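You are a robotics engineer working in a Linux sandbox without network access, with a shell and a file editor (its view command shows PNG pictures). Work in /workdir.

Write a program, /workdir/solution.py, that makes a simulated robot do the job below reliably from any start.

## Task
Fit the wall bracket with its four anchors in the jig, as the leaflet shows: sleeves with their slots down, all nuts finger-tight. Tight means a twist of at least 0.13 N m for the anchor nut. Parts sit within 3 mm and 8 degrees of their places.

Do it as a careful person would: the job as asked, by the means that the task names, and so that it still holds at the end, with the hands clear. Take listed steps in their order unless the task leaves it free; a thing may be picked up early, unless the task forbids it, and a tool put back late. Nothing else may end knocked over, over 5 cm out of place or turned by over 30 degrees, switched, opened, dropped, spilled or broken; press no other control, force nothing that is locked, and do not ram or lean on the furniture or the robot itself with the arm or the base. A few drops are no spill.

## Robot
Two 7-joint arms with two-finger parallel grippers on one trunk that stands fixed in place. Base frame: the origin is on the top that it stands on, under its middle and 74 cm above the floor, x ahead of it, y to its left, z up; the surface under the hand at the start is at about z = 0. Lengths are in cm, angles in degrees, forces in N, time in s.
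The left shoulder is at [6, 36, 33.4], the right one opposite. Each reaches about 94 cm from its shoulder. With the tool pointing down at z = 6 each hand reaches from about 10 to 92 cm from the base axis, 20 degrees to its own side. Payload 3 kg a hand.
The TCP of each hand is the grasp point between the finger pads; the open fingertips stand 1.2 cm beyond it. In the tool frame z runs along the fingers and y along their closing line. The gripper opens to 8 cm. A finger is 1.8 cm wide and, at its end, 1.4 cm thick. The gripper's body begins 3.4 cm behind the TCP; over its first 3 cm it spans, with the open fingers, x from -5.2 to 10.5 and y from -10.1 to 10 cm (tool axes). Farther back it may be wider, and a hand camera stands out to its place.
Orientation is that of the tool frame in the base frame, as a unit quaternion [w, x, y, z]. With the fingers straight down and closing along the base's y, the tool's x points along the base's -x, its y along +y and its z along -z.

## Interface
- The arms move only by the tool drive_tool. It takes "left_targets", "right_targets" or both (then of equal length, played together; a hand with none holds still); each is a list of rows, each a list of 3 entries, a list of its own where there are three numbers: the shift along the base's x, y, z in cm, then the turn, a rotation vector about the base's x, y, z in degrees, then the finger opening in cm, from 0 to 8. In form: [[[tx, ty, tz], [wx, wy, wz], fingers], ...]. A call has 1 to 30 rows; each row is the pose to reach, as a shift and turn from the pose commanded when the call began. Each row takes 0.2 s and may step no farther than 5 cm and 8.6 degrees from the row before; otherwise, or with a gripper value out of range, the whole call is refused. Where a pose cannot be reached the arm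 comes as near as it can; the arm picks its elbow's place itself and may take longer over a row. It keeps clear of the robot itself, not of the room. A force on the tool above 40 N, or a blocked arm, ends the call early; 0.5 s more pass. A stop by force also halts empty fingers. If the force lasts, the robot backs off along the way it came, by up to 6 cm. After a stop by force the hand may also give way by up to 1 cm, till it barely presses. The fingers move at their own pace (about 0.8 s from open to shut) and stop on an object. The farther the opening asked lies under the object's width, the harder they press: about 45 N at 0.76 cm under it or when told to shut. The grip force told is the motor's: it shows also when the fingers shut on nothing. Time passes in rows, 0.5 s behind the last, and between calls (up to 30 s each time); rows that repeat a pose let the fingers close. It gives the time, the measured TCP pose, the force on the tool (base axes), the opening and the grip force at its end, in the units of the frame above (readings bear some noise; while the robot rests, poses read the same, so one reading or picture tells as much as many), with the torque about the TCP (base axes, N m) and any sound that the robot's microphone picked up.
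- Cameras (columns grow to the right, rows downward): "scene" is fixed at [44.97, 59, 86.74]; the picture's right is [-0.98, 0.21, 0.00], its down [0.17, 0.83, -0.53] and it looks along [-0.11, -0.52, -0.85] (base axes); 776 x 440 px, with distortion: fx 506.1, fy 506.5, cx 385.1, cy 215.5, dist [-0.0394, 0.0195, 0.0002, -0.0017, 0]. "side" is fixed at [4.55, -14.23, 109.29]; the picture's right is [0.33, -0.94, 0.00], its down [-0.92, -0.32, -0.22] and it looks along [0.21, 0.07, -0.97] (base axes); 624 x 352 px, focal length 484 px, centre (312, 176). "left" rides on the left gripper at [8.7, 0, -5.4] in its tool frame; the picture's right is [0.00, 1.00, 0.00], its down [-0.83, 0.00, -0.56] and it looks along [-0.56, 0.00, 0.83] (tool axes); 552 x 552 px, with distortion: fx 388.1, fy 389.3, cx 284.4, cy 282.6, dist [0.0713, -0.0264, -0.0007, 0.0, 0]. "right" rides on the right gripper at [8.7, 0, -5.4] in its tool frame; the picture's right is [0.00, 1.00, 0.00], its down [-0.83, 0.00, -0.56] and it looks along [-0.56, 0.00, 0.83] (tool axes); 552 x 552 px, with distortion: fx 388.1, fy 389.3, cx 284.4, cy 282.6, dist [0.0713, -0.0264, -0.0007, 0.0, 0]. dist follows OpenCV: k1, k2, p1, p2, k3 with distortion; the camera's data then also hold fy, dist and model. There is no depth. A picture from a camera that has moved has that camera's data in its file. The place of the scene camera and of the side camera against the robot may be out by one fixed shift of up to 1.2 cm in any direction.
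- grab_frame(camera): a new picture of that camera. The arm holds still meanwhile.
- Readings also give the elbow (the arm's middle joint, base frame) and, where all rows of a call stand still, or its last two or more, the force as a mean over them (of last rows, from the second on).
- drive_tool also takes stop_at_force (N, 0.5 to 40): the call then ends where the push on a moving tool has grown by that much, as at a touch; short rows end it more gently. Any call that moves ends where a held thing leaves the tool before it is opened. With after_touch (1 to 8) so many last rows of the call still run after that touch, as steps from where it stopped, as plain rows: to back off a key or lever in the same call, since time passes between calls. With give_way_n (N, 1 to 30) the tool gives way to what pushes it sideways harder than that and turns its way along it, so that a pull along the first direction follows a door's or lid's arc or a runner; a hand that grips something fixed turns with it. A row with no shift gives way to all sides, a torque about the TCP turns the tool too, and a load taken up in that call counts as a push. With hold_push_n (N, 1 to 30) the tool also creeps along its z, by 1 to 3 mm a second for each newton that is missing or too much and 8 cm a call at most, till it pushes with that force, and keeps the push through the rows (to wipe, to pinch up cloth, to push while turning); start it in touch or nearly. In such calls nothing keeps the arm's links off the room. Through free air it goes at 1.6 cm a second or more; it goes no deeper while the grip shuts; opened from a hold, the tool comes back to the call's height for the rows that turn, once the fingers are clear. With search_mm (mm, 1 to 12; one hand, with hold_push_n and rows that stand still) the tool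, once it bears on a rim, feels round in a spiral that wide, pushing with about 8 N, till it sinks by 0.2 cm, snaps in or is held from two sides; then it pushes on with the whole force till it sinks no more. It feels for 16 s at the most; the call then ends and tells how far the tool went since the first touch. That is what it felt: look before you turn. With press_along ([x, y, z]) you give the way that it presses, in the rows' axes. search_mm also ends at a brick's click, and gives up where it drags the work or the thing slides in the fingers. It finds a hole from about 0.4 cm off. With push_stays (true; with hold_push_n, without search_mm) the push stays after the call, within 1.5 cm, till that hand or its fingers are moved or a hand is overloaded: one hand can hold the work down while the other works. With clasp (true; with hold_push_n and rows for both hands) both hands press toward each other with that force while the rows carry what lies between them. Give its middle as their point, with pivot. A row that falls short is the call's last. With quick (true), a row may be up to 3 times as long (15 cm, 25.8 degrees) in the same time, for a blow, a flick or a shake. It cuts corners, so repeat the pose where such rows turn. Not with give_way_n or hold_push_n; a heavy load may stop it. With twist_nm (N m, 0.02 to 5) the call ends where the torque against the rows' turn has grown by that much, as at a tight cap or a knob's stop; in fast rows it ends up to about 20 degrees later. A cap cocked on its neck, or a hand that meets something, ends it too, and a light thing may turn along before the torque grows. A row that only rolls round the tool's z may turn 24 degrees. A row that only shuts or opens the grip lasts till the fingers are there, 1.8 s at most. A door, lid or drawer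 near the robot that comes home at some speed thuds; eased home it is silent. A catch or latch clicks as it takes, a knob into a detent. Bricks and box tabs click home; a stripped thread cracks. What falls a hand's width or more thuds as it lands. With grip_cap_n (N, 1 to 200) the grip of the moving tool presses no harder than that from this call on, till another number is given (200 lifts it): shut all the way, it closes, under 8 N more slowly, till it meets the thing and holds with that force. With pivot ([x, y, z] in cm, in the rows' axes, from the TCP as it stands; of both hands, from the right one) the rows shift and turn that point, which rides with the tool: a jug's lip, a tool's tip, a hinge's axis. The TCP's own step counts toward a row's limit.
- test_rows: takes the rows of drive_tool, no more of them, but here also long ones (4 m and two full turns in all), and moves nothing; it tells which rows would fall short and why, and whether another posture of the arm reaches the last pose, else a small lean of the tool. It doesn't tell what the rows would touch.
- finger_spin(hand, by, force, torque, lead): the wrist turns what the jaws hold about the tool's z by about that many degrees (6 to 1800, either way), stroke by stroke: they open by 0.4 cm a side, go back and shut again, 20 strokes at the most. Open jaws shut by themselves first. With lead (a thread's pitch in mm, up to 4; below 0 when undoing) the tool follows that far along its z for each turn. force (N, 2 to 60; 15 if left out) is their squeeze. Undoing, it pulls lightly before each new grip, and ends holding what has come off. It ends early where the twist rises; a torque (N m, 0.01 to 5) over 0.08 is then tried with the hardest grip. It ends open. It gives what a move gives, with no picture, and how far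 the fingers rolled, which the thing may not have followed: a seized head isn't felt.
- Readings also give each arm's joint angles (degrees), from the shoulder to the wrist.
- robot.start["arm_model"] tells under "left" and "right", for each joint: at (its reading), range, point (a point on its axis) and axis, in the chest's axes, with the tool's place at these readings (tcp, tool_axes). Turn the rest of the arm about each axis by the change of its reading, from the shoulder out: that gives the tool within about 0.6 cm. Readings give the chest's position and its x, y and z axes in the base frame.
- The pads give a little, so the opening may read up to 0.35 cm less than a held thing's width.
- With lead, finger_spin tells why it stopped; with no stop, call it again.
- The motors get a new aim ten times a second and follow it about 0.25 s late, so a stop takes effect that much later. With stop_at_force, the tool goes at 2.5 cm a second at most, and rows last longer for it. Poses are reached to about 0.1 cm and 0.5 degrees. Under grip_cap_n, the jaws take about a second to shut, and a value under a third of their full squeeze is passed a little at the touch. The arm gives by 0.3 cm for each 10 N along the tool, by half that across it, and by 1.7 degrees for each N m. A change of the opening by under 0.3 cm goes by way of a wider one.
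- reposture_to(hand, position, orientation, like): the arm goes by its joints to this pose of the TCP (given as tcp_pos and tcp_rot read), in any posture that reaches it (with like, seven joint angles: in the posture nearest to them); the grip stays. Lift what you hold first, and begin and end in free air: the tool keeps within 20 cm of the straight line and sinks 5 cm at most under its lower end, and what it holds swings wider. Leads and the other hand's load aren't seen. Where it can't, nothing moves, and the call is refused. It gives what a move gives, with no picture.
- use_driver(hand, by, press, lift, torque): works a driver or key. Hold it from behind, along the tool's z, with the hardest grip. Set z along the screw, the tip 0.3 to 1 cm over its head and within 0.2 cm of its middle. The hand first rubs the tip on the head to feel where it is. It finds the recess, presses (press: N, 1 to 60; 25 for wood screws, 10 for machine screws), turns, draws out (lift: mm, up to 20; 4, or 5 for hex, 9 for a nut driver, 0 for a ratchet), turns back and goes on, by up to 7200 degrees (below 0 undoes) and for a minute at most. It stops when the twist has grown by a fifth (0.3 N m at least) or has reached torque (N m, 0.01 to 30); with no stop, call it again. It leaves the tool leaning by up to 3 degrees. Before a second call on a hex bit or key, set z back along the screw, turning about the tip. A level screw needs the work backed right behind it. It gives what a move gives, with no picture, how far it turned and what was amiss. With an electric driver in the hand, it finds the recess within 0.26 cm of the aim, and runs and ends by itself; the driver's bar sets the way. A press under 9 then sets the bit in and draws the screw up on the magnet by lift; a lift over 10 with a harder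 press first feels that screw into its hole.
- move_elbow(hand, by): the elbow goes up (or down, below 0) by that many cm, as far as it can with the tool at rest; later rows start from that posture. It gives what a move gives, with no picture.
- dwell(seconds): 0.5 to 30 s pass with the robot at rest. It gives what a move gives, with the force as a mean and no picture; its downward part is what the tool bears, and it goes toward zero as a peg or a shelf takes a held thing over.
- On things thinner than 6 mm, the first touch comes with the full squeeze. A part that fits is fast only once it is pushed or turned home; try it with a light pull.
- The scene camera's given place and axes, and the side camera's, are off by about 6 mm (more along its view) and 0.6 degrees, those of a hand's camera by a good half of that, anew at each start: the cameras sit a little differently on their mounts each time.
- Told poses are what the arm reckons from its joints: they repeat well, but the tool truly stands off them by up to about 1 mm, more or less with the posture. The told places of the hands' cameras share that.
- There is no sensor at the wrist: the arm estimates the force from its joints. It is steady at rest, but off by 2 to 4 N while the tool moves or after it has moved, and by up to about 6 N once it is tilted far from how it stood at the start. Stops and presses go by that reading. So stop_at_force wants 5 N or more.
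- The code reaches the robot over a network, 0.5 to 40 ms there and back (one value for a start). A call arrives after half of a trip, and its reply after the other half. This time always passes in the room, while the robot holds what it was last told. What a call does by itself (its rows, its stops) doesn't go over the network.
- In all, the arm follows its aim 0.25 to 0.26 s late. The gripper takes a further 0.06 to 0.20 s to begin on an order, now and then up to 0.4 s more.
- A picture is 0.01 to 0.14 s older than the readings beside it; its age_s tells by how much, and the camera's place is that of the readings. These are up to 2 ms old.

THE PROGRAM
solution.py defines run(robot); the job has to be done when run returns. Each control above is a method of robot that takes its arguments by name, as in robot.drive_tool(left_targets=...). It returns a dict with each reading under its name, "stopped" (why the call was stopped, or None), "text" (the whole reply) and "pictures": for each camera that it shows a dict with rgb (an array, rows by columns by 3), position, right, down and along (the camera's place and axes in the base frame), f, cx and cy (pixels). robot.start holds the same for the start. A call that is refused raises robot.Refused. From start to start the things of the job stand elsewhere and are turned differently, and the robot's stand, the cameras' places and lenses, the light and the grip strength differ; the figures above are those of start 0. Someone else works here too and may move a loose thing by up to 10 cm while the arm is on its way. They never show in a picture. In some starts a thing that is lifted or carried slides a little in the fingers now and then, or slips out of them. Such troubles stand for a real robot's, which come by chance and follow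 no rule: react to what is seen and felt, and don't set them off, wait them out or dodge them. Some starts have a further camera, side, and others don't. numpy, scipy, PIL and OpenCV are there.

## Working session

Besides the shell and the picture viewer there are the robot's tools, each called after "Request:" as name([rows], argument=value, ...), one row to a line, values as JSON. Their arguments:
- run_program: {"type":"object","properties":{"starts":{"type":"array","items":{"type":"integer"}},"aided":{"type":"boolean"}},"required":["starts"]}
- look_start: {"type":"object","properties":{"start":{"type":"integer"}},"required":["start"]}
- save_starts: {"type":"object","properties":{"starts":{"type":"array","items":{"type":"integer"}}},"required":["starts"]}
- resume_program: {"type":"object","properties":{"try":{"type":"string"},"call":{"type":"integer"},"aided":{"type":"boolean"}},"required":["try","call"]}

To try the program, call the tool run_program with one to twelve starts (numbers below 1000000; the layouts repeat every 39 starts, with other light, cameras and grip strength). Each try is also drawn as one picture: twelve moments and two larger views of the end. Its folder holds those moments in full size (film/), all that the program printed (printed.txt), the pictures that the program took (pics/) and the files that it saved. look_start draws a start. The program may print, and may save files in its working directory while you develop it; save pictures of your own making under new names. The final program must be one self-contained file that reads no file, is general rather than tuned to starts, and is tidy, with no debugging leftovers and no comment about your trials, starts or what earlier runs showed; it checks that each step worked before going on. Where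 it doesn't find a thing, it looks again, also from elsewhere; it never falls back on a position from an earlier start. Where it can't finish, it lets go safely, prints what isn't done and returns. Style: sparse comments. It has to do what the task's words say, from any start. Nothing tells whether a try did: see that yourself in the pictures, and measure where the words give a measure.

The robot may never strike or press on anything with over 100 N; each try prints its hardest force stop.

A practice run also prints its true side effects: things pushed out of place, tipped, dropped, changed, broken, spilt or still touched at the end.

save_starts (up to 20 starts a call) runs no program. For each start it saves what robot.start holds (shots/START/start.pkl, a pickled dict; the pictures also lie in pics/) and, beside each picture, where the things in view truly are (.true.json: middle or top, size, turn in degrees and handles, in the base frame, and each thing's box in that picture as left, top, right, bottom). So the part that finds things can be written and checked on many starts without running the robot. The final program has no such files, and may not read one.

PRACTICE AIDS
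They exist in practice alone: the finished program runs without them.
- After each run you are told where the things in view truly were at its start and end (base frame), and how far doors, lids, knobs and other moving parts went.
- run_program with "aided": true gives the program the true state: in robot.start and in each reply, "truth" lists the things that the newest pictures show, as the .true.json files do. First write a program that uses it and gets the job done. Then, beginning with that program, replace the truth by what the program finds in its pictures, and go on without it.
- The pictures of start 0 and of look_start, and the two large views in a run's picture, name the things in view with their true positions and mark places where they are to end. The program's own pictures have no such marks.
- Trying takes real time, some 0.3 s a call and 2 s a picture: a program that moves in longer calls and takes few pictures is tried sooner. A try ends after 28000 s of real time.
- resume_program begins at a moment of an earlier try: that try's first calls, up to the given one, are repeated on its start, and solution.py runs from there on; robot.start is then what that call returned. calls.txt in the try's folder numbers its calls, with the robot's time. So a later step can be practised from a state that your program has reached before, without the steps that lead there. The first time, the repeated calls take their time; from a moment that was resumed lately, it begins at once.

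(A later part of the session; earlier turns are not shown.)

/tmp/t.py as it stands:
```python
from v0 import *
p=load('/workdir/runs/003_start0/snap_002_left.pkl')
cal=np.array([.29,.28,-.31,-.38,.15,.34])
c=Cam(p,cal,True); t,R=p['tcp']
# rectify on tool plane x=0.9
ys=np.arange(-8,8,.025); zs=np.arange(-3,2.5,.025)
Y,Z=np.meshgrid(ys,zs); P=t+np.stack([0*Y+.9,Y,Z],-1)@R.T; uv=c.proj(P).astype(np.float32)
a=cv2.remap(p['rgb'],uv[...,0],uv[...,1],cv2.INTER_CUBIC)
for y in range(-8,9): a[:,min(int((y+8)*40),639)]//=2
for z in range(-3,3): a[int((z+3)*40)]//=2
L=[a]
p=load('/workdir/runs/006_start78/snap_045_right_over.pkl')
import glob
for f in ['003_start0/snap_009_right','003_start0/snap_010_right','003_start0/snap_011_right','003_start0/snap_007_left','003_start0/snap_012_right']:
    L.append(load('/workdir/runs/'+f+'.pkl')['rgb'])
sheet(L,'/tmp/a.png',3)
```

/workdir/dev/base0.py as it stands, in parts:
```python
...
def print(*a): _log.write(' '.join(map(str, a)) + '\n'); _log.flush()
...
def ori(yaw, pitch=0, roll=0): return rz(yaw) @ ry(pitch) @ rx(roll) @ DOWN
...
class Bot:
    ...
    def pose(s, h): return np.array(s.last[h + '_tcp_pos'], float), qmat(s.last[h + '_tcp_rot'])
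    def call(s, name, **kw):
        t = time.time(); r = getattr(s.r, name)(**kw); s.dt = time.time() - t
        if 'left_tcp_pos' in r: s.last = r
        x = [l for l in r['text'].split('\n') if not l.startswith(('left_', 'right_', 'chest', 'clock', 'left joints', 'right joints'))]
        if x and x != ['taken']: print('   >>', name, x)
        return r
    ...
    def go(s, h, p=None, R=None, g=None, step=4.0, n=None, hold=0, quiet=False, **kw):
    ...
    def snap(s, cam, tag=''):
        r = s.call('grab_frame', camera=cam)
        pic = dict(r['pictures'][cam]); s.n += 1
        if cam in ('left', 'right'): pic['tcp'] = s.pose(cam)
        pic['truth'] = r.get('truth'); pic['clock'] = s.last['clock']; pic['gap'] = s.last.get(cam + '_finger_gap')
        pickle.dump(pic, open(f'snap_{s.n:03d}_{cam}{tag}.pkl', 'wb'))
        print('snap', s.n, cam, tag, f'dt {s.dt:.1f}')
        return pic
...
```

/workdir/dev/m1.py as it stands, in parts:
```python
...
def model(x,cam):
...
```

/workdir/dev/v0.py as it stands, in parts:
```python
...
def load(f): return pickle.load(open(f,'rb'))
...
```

View /tmp/a.png

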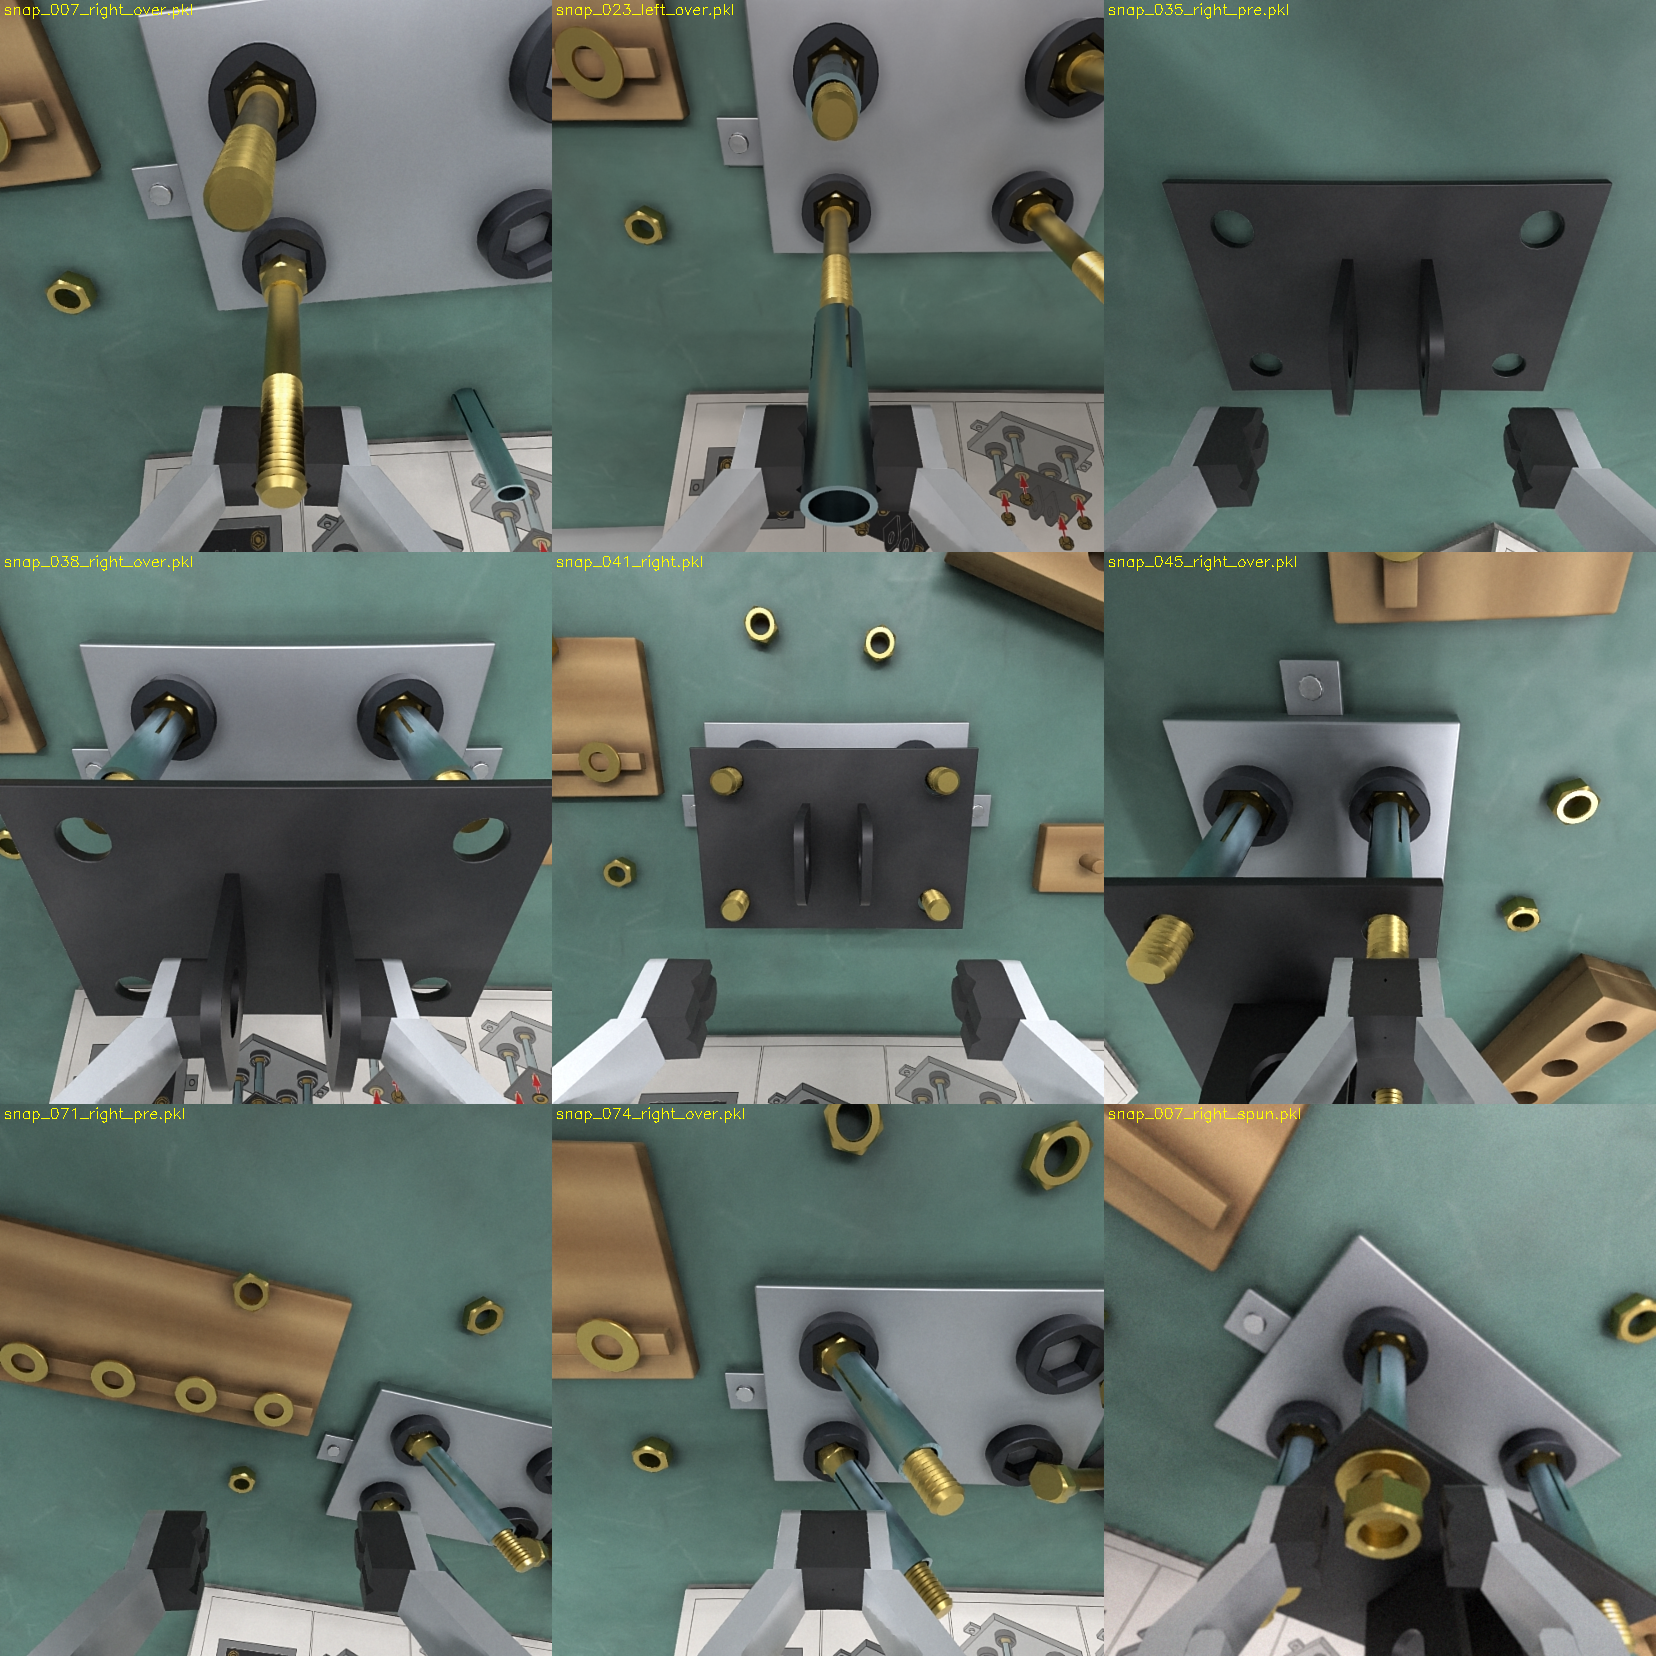

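```bash
cd /workdir/dev; echo $PYTHONPATH; cp /tmp/t.py t.py; python3 t.py && echo ok
```

```text
ok
```

View /tmp/a.png

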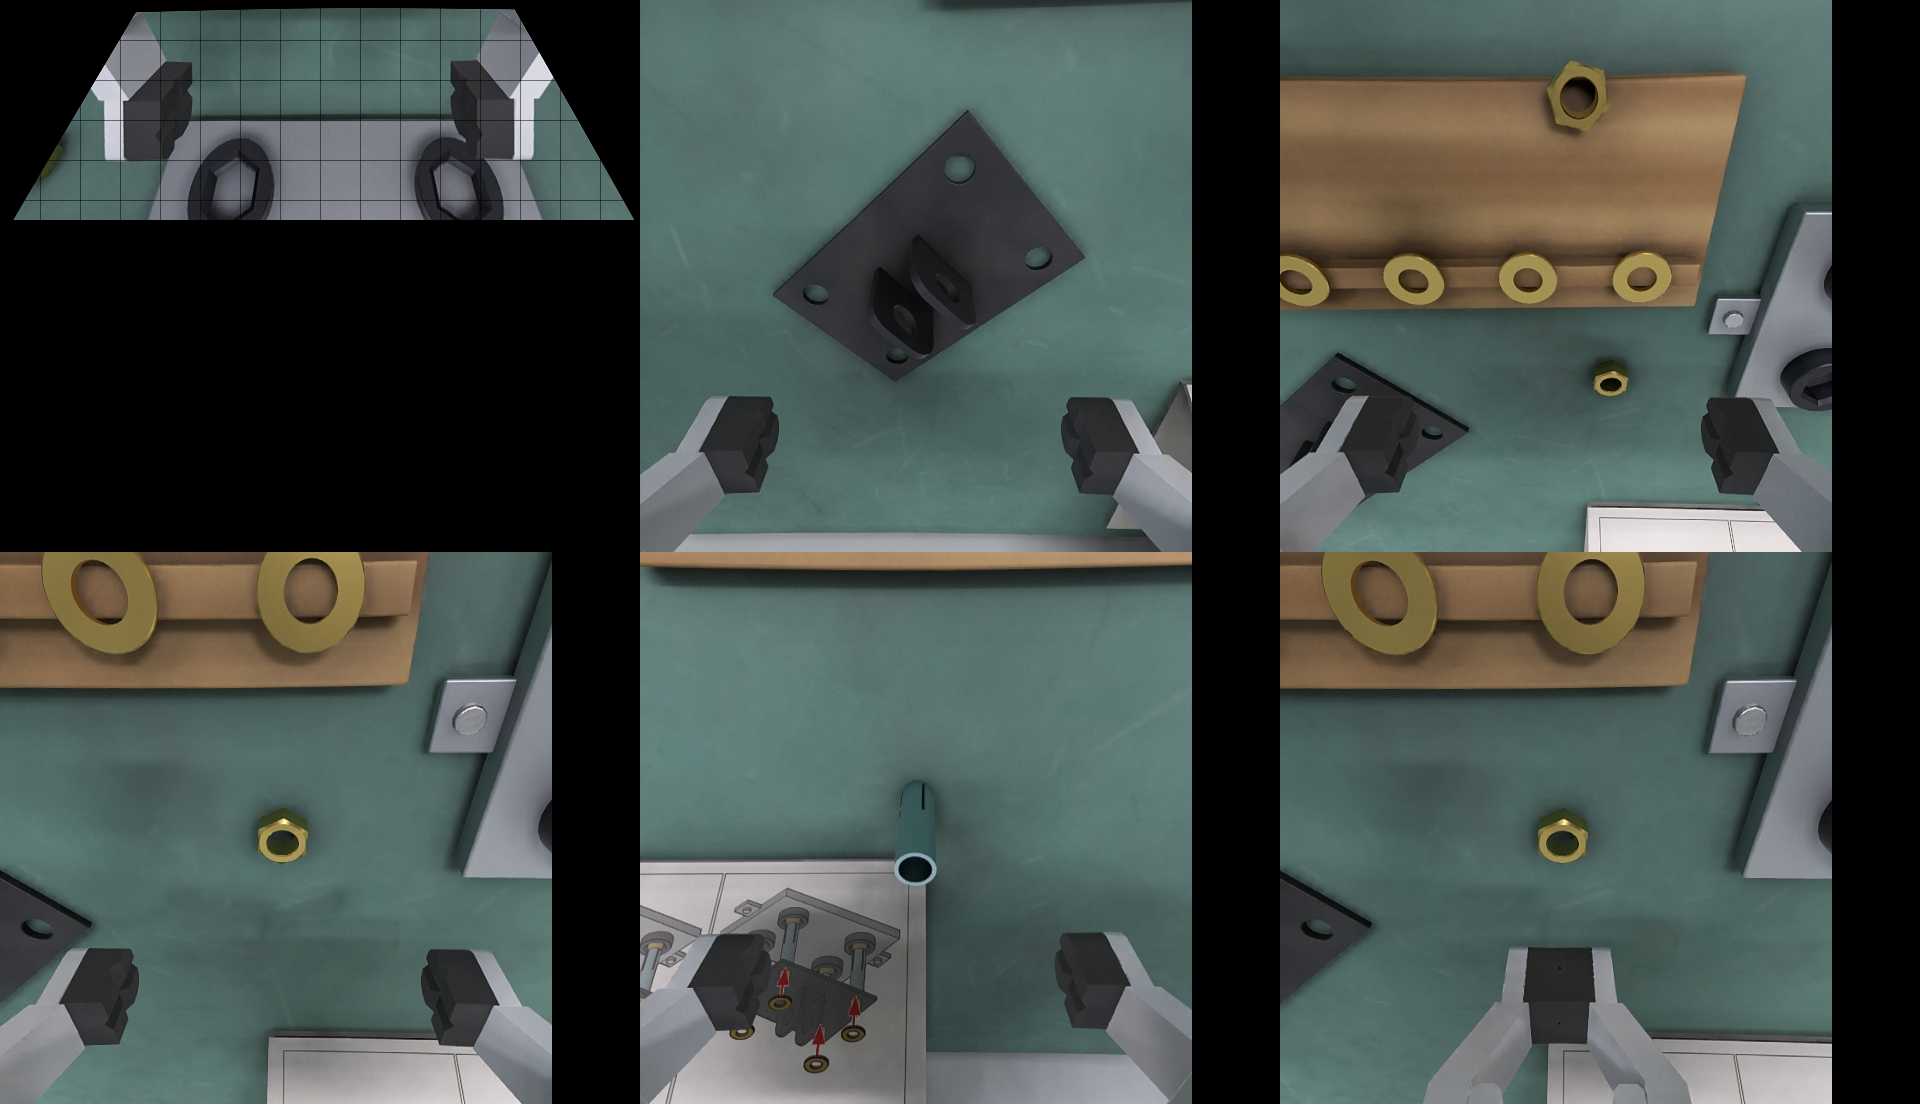

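```bash
cd /workdir/dev; cat > p1.py <<'E'
"""Fits the wall bracket with its four anchors in the jig. Lengths in cm, angles in degrees."""
import itertools

import cv2
import numpy as np
from scipy.ndimage import distance_transform_edt, map_coordinates, maximum_filter
from scipy.optimize import least_squares
from scipy.spatial.transform import Rotation

HANDS = ('left', 'right')
EX, EY, UP = np.eye(3)


class Trouble(Exception):
    """A step did not work out."""


def turn(axis, angle):
    return Rotation.from_rotvec(np.multiply(axis, angle), degrees=True).as_matrix()


def rz(angle):
    return turn(UP, angle)


def rotvec(R):
    return Rotation.from_matrix(R).as_rotvec(degrees=True)


def tool(yaw, pitch=0.0):
    """Fingers down; a positive pitch leans them toward the camera's side."""
    return rz(yaw) @ turn(EY, pitch) @ np.diag([-1.0, 1.0, -1.0])


def wrap(angle, period=360.0):
    return (angle + period / 2) % period - period / 2


def heading(v):
    return np.degrees(np.arctan2(v[..., 1], v[..., 0]))


def norm(v):
    return np.linalg.norm(v, axis=-1)


def unit(v):
    return v / np.maximum(norm(v), 1e-9)[..., None]


def at_height(p, z):
    return np.array([p[0], p[1], z], float)


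class Kinematics:
    """One arm's forward and inverse kinematics, for many postures at once."""

    def __init__(self, model, origin, axes):
        self.at = np.array(model['at'], float)
        self.low, self.high = np.array(model['range'], float).T
        self.points = np.array(model['point']) @ axes + origin
        self.axes = unit(np.array(model['axis']) @ axes)
        self.tcp = np.array(model['tcp']) @ axes + origin
        self.rot = Rotation.from_matrix((np.array(model['tool_axes']) @ axes).T).as_matrix()
        self.skew = np.array([np.cross(np.eye(3), a) for a in self.axes])
        self.base = self.points[0]

    def forward(self, q):
        """Tool position and rotation, and each joint's point and axis."""
        d = np.radians(np.atleast_2d(q) - self.at)
        R, t = np.tile(np.eye(3), (len(d), 1, 1)), np.zeros((len(d), 3))
        points, axes = [], []
        for j, K in enumerate(self.skew):
            points.append(R @ self.points[j] + t)
            axes.append(R @ self.axes[j])
            R = R @ (np.eye(3) + np.sin(d[:, j, None, None]) * K + (1 - np.cos(d[:, j, None, None])) * (K @ K))
            t = points[-1] - R @ self.points[j]
        return R @ self.tcp + t, R @ self.rot, np.stack(points, 1), np.stack(axes, 1)

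    def solve(self, p, R, seed, rounds=14, margin=3.0):
        """Postures near the seeds that reach the poses, and whether they do."""
        q = np.array(np.broadcast_to(seed, (len(p), 7)), float)
        low, high = self.low + margin, self.high - margin
        free = np.ones(q.shape)
        for k in range(rounds + 1):
            pos, rot, points, axes = self.forward(q)
            miss = np.c_[(p - pos) / 25, np.radians(rotvec(R @ rot.transpose(0, 2, 1)))]
            if k == rounds or norm(miss).max() < 2e-4:
                return q, norm(miss) < 4e-3
            J = np.concatenate([np.cross(axes, pos[:, None] - points) / 25, axes], 2) * free[..., None]
            step = np.degrees(J @ np.linalg.solve(J.transpose(0, 2, 1) @ J + 1e-3 * np.eye(6), miss[..., None]))[..., 0]
            q += step * np.minimum(1, 35 / np.abs(step).max(1, keepdims=True).clip(1e-9))
            free = np.where((q < low) | (q > high), 0.05, 1.0)
            q = q.clip(low, high)
E
cat > t.py <<'E'
exec(open('p1.py').read())
import pickle,time
np.set_printoptions(precision=1,suppress=True,linewidth=200)
for s in range(40):
    d=pickle.load(open(f'../shots/{s}/start.pkl','rb'))
    if s%5==0: print(s,d['chest position'],d['left_tcp_pos'],d['left_tcp_rot'],d['right_tcp_pos'],d['right_tcp_rot'],list(d['pictures']))
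d=pickle.load(open(f'../shots/0/start.pkl','rb'))
K=Kinematics(d['arm_model']['right'],np.array(d['chest position']),np.array(d['chest axes']))
print(K.forward([-19.2, -8.3, 75.9, 161.2, 21.8, 22.7, -4.2])[:3])
rng=np.random.default_rng(0)
def segd(P,a,b):
    t=np.clip(((P-a)*(b-a)).sum(-1)/((b-a)**2).sum(-1),0,1); return norm(P-a-t[...,None]*(b-a))
for r in (11,13,15,18,21,24):
  for pitch in (0,15,30,45,60):
    n=600; seed=rng.uniform(K.low,K.high,(n,7)); seed[:,3]=rng.uniform(130,170,n); seed[:,1]=rng.uniform(-60,60,n)
    p=np.tile([6+r,-36,5.],(n,1)); R=np.tile(tool(0 if pitch else 180,pitch),(n,1,1))
    t=time.time(); q,ok=K.solve(p,R,seed,40); dt=time.time()-t
    pos,rot,P,A=K.forward(q)
    ok&=P[:,3,2]>15
    if not ok.any(): print(r,pitch,'none'); continue
    m=np.minimum(q-K.low,K.high-q).min(1); 
    c=np.minimum(norm(P[:,4,:2]-[6,-36]),norm(P[:,6,:2]-[6,-36]))
    i=np.argmax(np.where(ok,np.minimum(m,12)-.02*abs(q[:,4])-.02*abs(q[:,2]),-99)); print(r,pitch,ok.sum(),q[i],'margin %.0f wrist r %.1f'%(m[i],c[i]),P[i,3],'%.2f'%dt)
E
python3 t.py; grep -h "posture" ../runs/004_start*/printed.txt ../runs/004_start*/log.txt 2>/dev/null | cut -c1-420 | shuf -n 6 --random-source=p1.py
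```

```text
0 [0.01, 0.0, 33.39] [58.98, -2.89, 28.75] [0.0, 0.0, 1.0, 0.0] [42.79, -53.55, 35.16] [0.0, 0.0, 1.0, 0.0] ['scene', 'right', 'left', 'side']
5 [0.01, 0.0, 33.38] [59.64, 19.61, 31.32] [0.0, 0.0, 1.0, 0.0] [56.41, -31.2, 27.8] [0.001, 0.0, 1.0, 0.0] ['scene', 'right', 'left', 'side']
10 [0.01, 0.0, 33.4] [55.69, 5.71, 34.21] [0.0, 0.0, 1.0, 0.0] [44.29, -50.53, 25.66] [0.001, 0.0, 1.0, 0.0] ['scene', 'right', 'left', 'side']
15 [0.01, -0.01, 33.39] [49.61, 25.97, 26.99] [0.0, 0.0, 1.0, 0.0] [66.42, -21.35, 32.42] [0.0, -0.001, 1.0, 0.0] ['scene', 'right', 'left', 'side']
20 [0.0, 0.0, 33.41] [67.78, 1.84, 24.42] [0.0, 0.0, 1.0, 0.0] [39.98, -48.88, 32.98] [0.0, 0.0, 1.0, 0.0] ['scene', 'right', 'left', 'side']
25 [-0.01, -0.01, 33.4] [51.43, 20.32, 33.58] [0.0, 0.0, 1.0, 0.0] [56.76, -30.12, 27.64] [0.0, 0.001, 1.0, 0.001] ['scene', 'right', 'left', 'side']
30 [-0.0, -0.01, 33.41] [56.43, -6.19, 32.36] [0.0, 0.0, 1.0, 0.0] [40.42, -53.64, 27.35] [0.0, 0.0, 1.0, 0.0] ['scene', 'right', 'left', 'side']
35 [-0.02, -0.01, 33.41] [60.5, 5.82, 26.5] [0.0, 0.001, 1.0, 0.0] [51.32, -42.72, 29.6] [0.0, 0.001, 1.0, 0.0] ['scene', 'right', 'left', 'side']
(array([[28.8, -7.2, 11.6]]), array([[[-0.8, -0.6, -0. ],
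        [-0.6,  0.8, -0. ],
        [ 0. ,  0. , -1. ]]]), array([[[  6. , -36. ,  33.4],
        [  6. , -36. ,  33.4],
        [  1.7, -34.5,  64.7],
        [  6.2, -27.6,  65. ],
        [ 21.8, -12.3,  32.3],
        [ 21.8, -12.3,  32.3],
        [ 28.9,  -7.2,  21.6]]]))
11 0 none
11 15 94 [ -19.2   17.8   28.4  165.5  155.9  -14.9 -146.7] margin 8 wrist r 13.6 [ 23.  -37.8  61.3] 0.21
11 30 57 [ -20.2   30.3   24.6  155.1  159.4  -29.  -154.5] margin 4 wrist r 16.0 [ 28.3 -40.5  56.9] 0.21
11 45 285 [117.7  90.  -66.  166.6  77.5 112.6 -55.8] margin 7 wrist r 18.1 [-2.  -4.5 30. ] 0.16
11 60 310 [ 74.3  37.3 -55.4 162.   37.   71.2 -31.2] margin 12 wrist r 19.7 [ 18.7 -15.8  55.7] 0.17
13 0 none
13 15 88 [ -23.3   19.5   32.4  162.7  152.4  -17.6 -143.5] margin 11 wrist r 15.6 [ 23.5 -38.7  60.8] 0.29
13 30 none
13 45 226 [112.5  87.8 -68.  163.5  74.4 109.2 -55.8] margin 10 wrist r 20.1 [ 1.  -3.8 31.5] 0.17
13 60 295 [  0.1  17.2  -0.1 161.2   0.   61.5  -0. ] margin 13 wrist r 21.7 [ 23.2 -36.   61.1] 0.33
15 0 140 [  2.5   8.    9.1 168.9 158.9  -3.5  32.5] margin 5 wrist r 15.0 [ 18.4 -34.2  63.6] 0.37
15 15 105 [ -27.7   21.7   36.8  159.9  148.5  -20.4 -139.9] margin 13 wrist r 17.6 [ 24.1 -39.9  60.3] 0.36
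15 30 229 [123.8  95.5 -68.5 170.6  88.7 111.6 -52.4] margin 3 wrist r 20.0 [-4.9 -5.8 27.4] 0.35
15 45 303 [100.7  65.7 -70.1 161.9  63.4  88.  -49. ] margin 12 wrist r 22.1 [ 8.1 -5.1 43.8] 0.24
15 60 299 [ -0.9  18.4   0.8 157.9  -0.3  63.7   0.3] margin 16 wrist r 23.7 [ 23.8 -36.2  60.8] 0.17
18 0 144 [ -4.1  10.3  15.4 164.4 154.3  -6.3  36.6] margin 10 wrist r 18.0 [ 19.6 -34.8  63.1] 0.17
18 15 69 [ -24.1   23.3   31.   153.8  153.7  -23.3 -147.9] margin 10 wrist r 20.6 [ 25.1 -39.9  59.6] 0.17
18 30 224 [114.4  89.1 -72.5 165.6  83.  103.2 -53.5] margin 8 wrist r 23.0 [ 0.1 -3.9 31.4] 0.30
18 45 296 [  1.6  10.2  -1.5 163.1   0.4  51.7  -0.3] margin 11 wrist r 25.1 [ 19.7 -35.8  63. ] 0.39
18 60 319 [  0.7  20.4  -0.6 152.7   0.2  66.8  -0.2] margin 21 wrist r 26.7 [ 24.8 -35.9  60.1] 0.15
21 0 198 [-14.3  12.7  28.5 161.9 138.7  -9.2  54.6] margin 12 wrist r 21.0 [ 20.6 -35.7  62.6] 0.17
21 15 324 [ -22.7   25.4   28.4  148.2  155.8  -26.4 -151.7] margin 7 wrist r 23.6 [ 26.1 -40.1  58.8] 0.16
21 30 300 [100.9  60.9 -74.9 162.   68.4  76.1 -48. ] margin 12 wrist r 26.0 [ 8.4 -6.4 46.9] 0.16
21 45 307 [  1.6  12.7  -1.4 157.9   0.4  54.4  -0.3] margin 16 wrist r 28.1 [ 21.  -35.8  62.4] 0.16
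21 60 303 [ -2.1  22.7   1.9 147.4  -0.8  69.9   0.7] margin 27 wrist r 29.7 [ 25.8 -36.5  59.4] 0.16
24 0 91 [-35.3  18.1  51.3 162.  114.1 -15.4  79.7] margin 12 wrist r 24.0 [ 21.8 -39.3  61.8] 0.17
24 15 332 [110.6  77.  -75.7 165.5  88.3  82.8 -52.3] margin 9 wrist r 25.1 [ 2.5 -3.9 38.5] 0.16
24 30 307 [  1.5   7.   -1.4 163.2   0.3  39.8  -0.2] margin 11 wrist r 26.7 [ 18.  -35.9  63.8] 0.17
24 45 310 [ -0.1  15.3   0.1 152.6  -0.   57.1   0. ] margin 21 wrist r 31.1 [ 22.3 -36.   61.7] 0.18
24 60 312 [  0.5  25.   -0.4 142.    0.2  73.   -0.2] margin 32 wrist r 32.7 [ 26.9 -35.9  58.5] 0.16
L (24, 36, 9.6) 0 0 ("left hand would fall short: row 3, 4 (row 3: the arm would meet the robot's body; short by 7.3 cm and 0.0 degrees; no clear posture reaches the last pose from here; it does with the tool turned by [-11.0, 11.0, 0.0] degrees about the base axes)", 0.31199073791503906)
L (27, 34, 9.6) -90 25 ("left hand would fall short: row 3, 4 (row 3: the arm would meet the robot's body; short by 3.5 cm and 0.0 degrees; another posture of the arm reaches the last pose)", 0.6502113342285156)
L (17, 35, 5) -90 -25 ('left hand would fall short: row 3, 4 (row 3: joint 2, 4 at its end (1 is at the shoulder); short by 12.0 cm and 0.0 degrees; no clear posture reaches the last pose from here)', 0.6478314399719238)
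R (15, 43, 5) 0 20 ('right hand would fall short: row 2, 3 (row 2: the arm would meet the other arm; short by 8.6 cm and 0.0 degrees; no clear posture reaches the last pose from here)', 0.6960885524749756)
R (17, 50, 9.6) 180 -20 ('right hand would fall short: row 2, 3 (row 2: the arm is stretched; short by 10.4 cm and 0.0 degrees; no clear posture reaches the last pose from here)', 0.9381780624389648)
R (15, 43, 5) 120 -40 ('right hand would fall short: row 2, 3 (row 2: the arm would meet the other arm; short by 7.3 cm and 0.0 degrees; no clear posture reaches the last pose from here)', 0.7241642475128174)
```

```bash
cd /workdir/dev; cat > e6.py <<'E'
import time, pickle, base0 as _b
E
cat > e6.py <<'E'
def run(robot):
    b = Bot(robot); S = robot.start
    K = {h: Kinematics(S['arm_model'][h], np.array(S['chest position']), np.array(S['chest axes'])) for h in HANDS}
    rng = np.random.default_rng(int(abs(S['left_tcp_pos'][0] * 1000 + S['right_tcp_pos'][1] * 77777)))
    def ik(h, p, R):
        s = 1 if h == 'right' else -1
        az = heading(np.array(p) - K[h].base) * s
        seeds = [[az, 0, 0, 130, 0, 55, j7] for j7 in (-150, -45, 60)]
        q, ok = K[h].solve(np.tile(p, (3, 1)), np.tile(R, (3, 1, 1)), seeds, 30)
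        i = np.argmin(np.where(ok, abs(q[:, 2]) + abs(q[:, 4]), 1e9)); return q[i]
    def repo(h, p, R):
        q = ik(h, p, R); x, y, z, w = Rotation.from_matrix(R).as_quat(); t0 = b.last['clock']
        try: r = b.call('reposture_to', hand=h, position=list(map(float, p)), orientation=[w, x, y, z], like=list(q))
        except robot.Refused as e: print('refused', e); return
        b.cmd[h][:2] = b.pose(h)
        print('repo', h, np.round(q), r[h + '_joint angles'], 'err', np.round(b.pose(h)[0] - p, 2), np.round(rotvec(b.pose(h)[1] @ R.T), 2), 'T %.1f dt %.1f' % (r['clock'] - t0, b.dt))
    for h in HANDS: b.go(h, at_height(b.pose(h)[0], 38))
    park = {'left': ([22, 72, 42], ori(65)), 'right': ([22, -72, 42], ori(-65))}
    repo('right', *park['right'])
    for h, ys in (('left', (8, 24, 40, 56)), ('right', (-52, -37, -22, -7))):
        for x, pitch, Y in ((46, 27, ys if h == 'left' else ys), (28, 34.3, ys[::-1])):
            for y in Y:
                R = ori(0, pitch); p = np.array([x, y, 41.]) - R @ [8.7, 0, -5.4]
                if (h, x, y) in (('left', 46, 8), ('right', 46, -52)): repo(h, p, R)
                else: b.go(h, p, R, hold=1); print('   q', b.last[h + '_joint angles'], np.round(ik(h, p, R)))
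                b.snap(h, '_survey')
        repo(h, *park[h])
    b.snap('scene')
    hard = [(17,35,5),(16,41,5),(15,43,5),(19,36,5),(15,26,5),(17,47,5),(20,31,5),(14,24,5),(18,33,5),(2,-11,1.3),(4,-14,1.3),(7,20,1.3),(7,-21,1.3),(9,-11,1.3),(12,-12,1.3),(16,-25,1.3),(16,24,1.3),(21,36,9.8),(21,40,9.8),(17,50,9.8),(16,24,9.8),(23,-32,2.5),(24,-47,2.5),(10,14,9.8)]
    out = []; t0 = time.time()
    while time.time() - t0 < 170:
        h = HANDS[rng.integers(2)]; p = np.array(hard[rng.integers(len(hard))], float) + [0, 0, rng.choice([0, 0, 0, 8])]
        yaw = rng.uniform(-180, 180); pitch = rng.choice([0, 0, 10, 20, 30, 45, 60, -10, -20, -30, -45]); R = ori(yaw, pitch)
        n = 24; seed = rng.uniform(K[h].low, K[h].high, (n, 7)) * .7; seed[:, 3] = rng.uniform(60, 170, n)
        q, ok = K[h].solve(np.tile(p, (n, 1)), np.tile(R, (n, 1, 1)), seed, 20, 0)
        if not ok.any(): continue
        p0, R0 = b.pose(h)
        try: r = robot.test_rows(**{h + '_targets': [[list(p - p0), list(rotvec(R @ R0.T)), 4.0]]})
        except robot.Refused as e: print('refused', e); continue
        out.append((h, p, yaw, pitch, r['text']))
    pickle.dump((out, {h: b.last[h + '_joint angles'] for h in HANDS}), open('reach.pkl', 'wb'))
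E
cat base0.py p1.py e6.py > ../solution.py; python3 -c "
import ast;ast.parse(open('/workdir/solution.py').read())"
```

```text
(no output)
```

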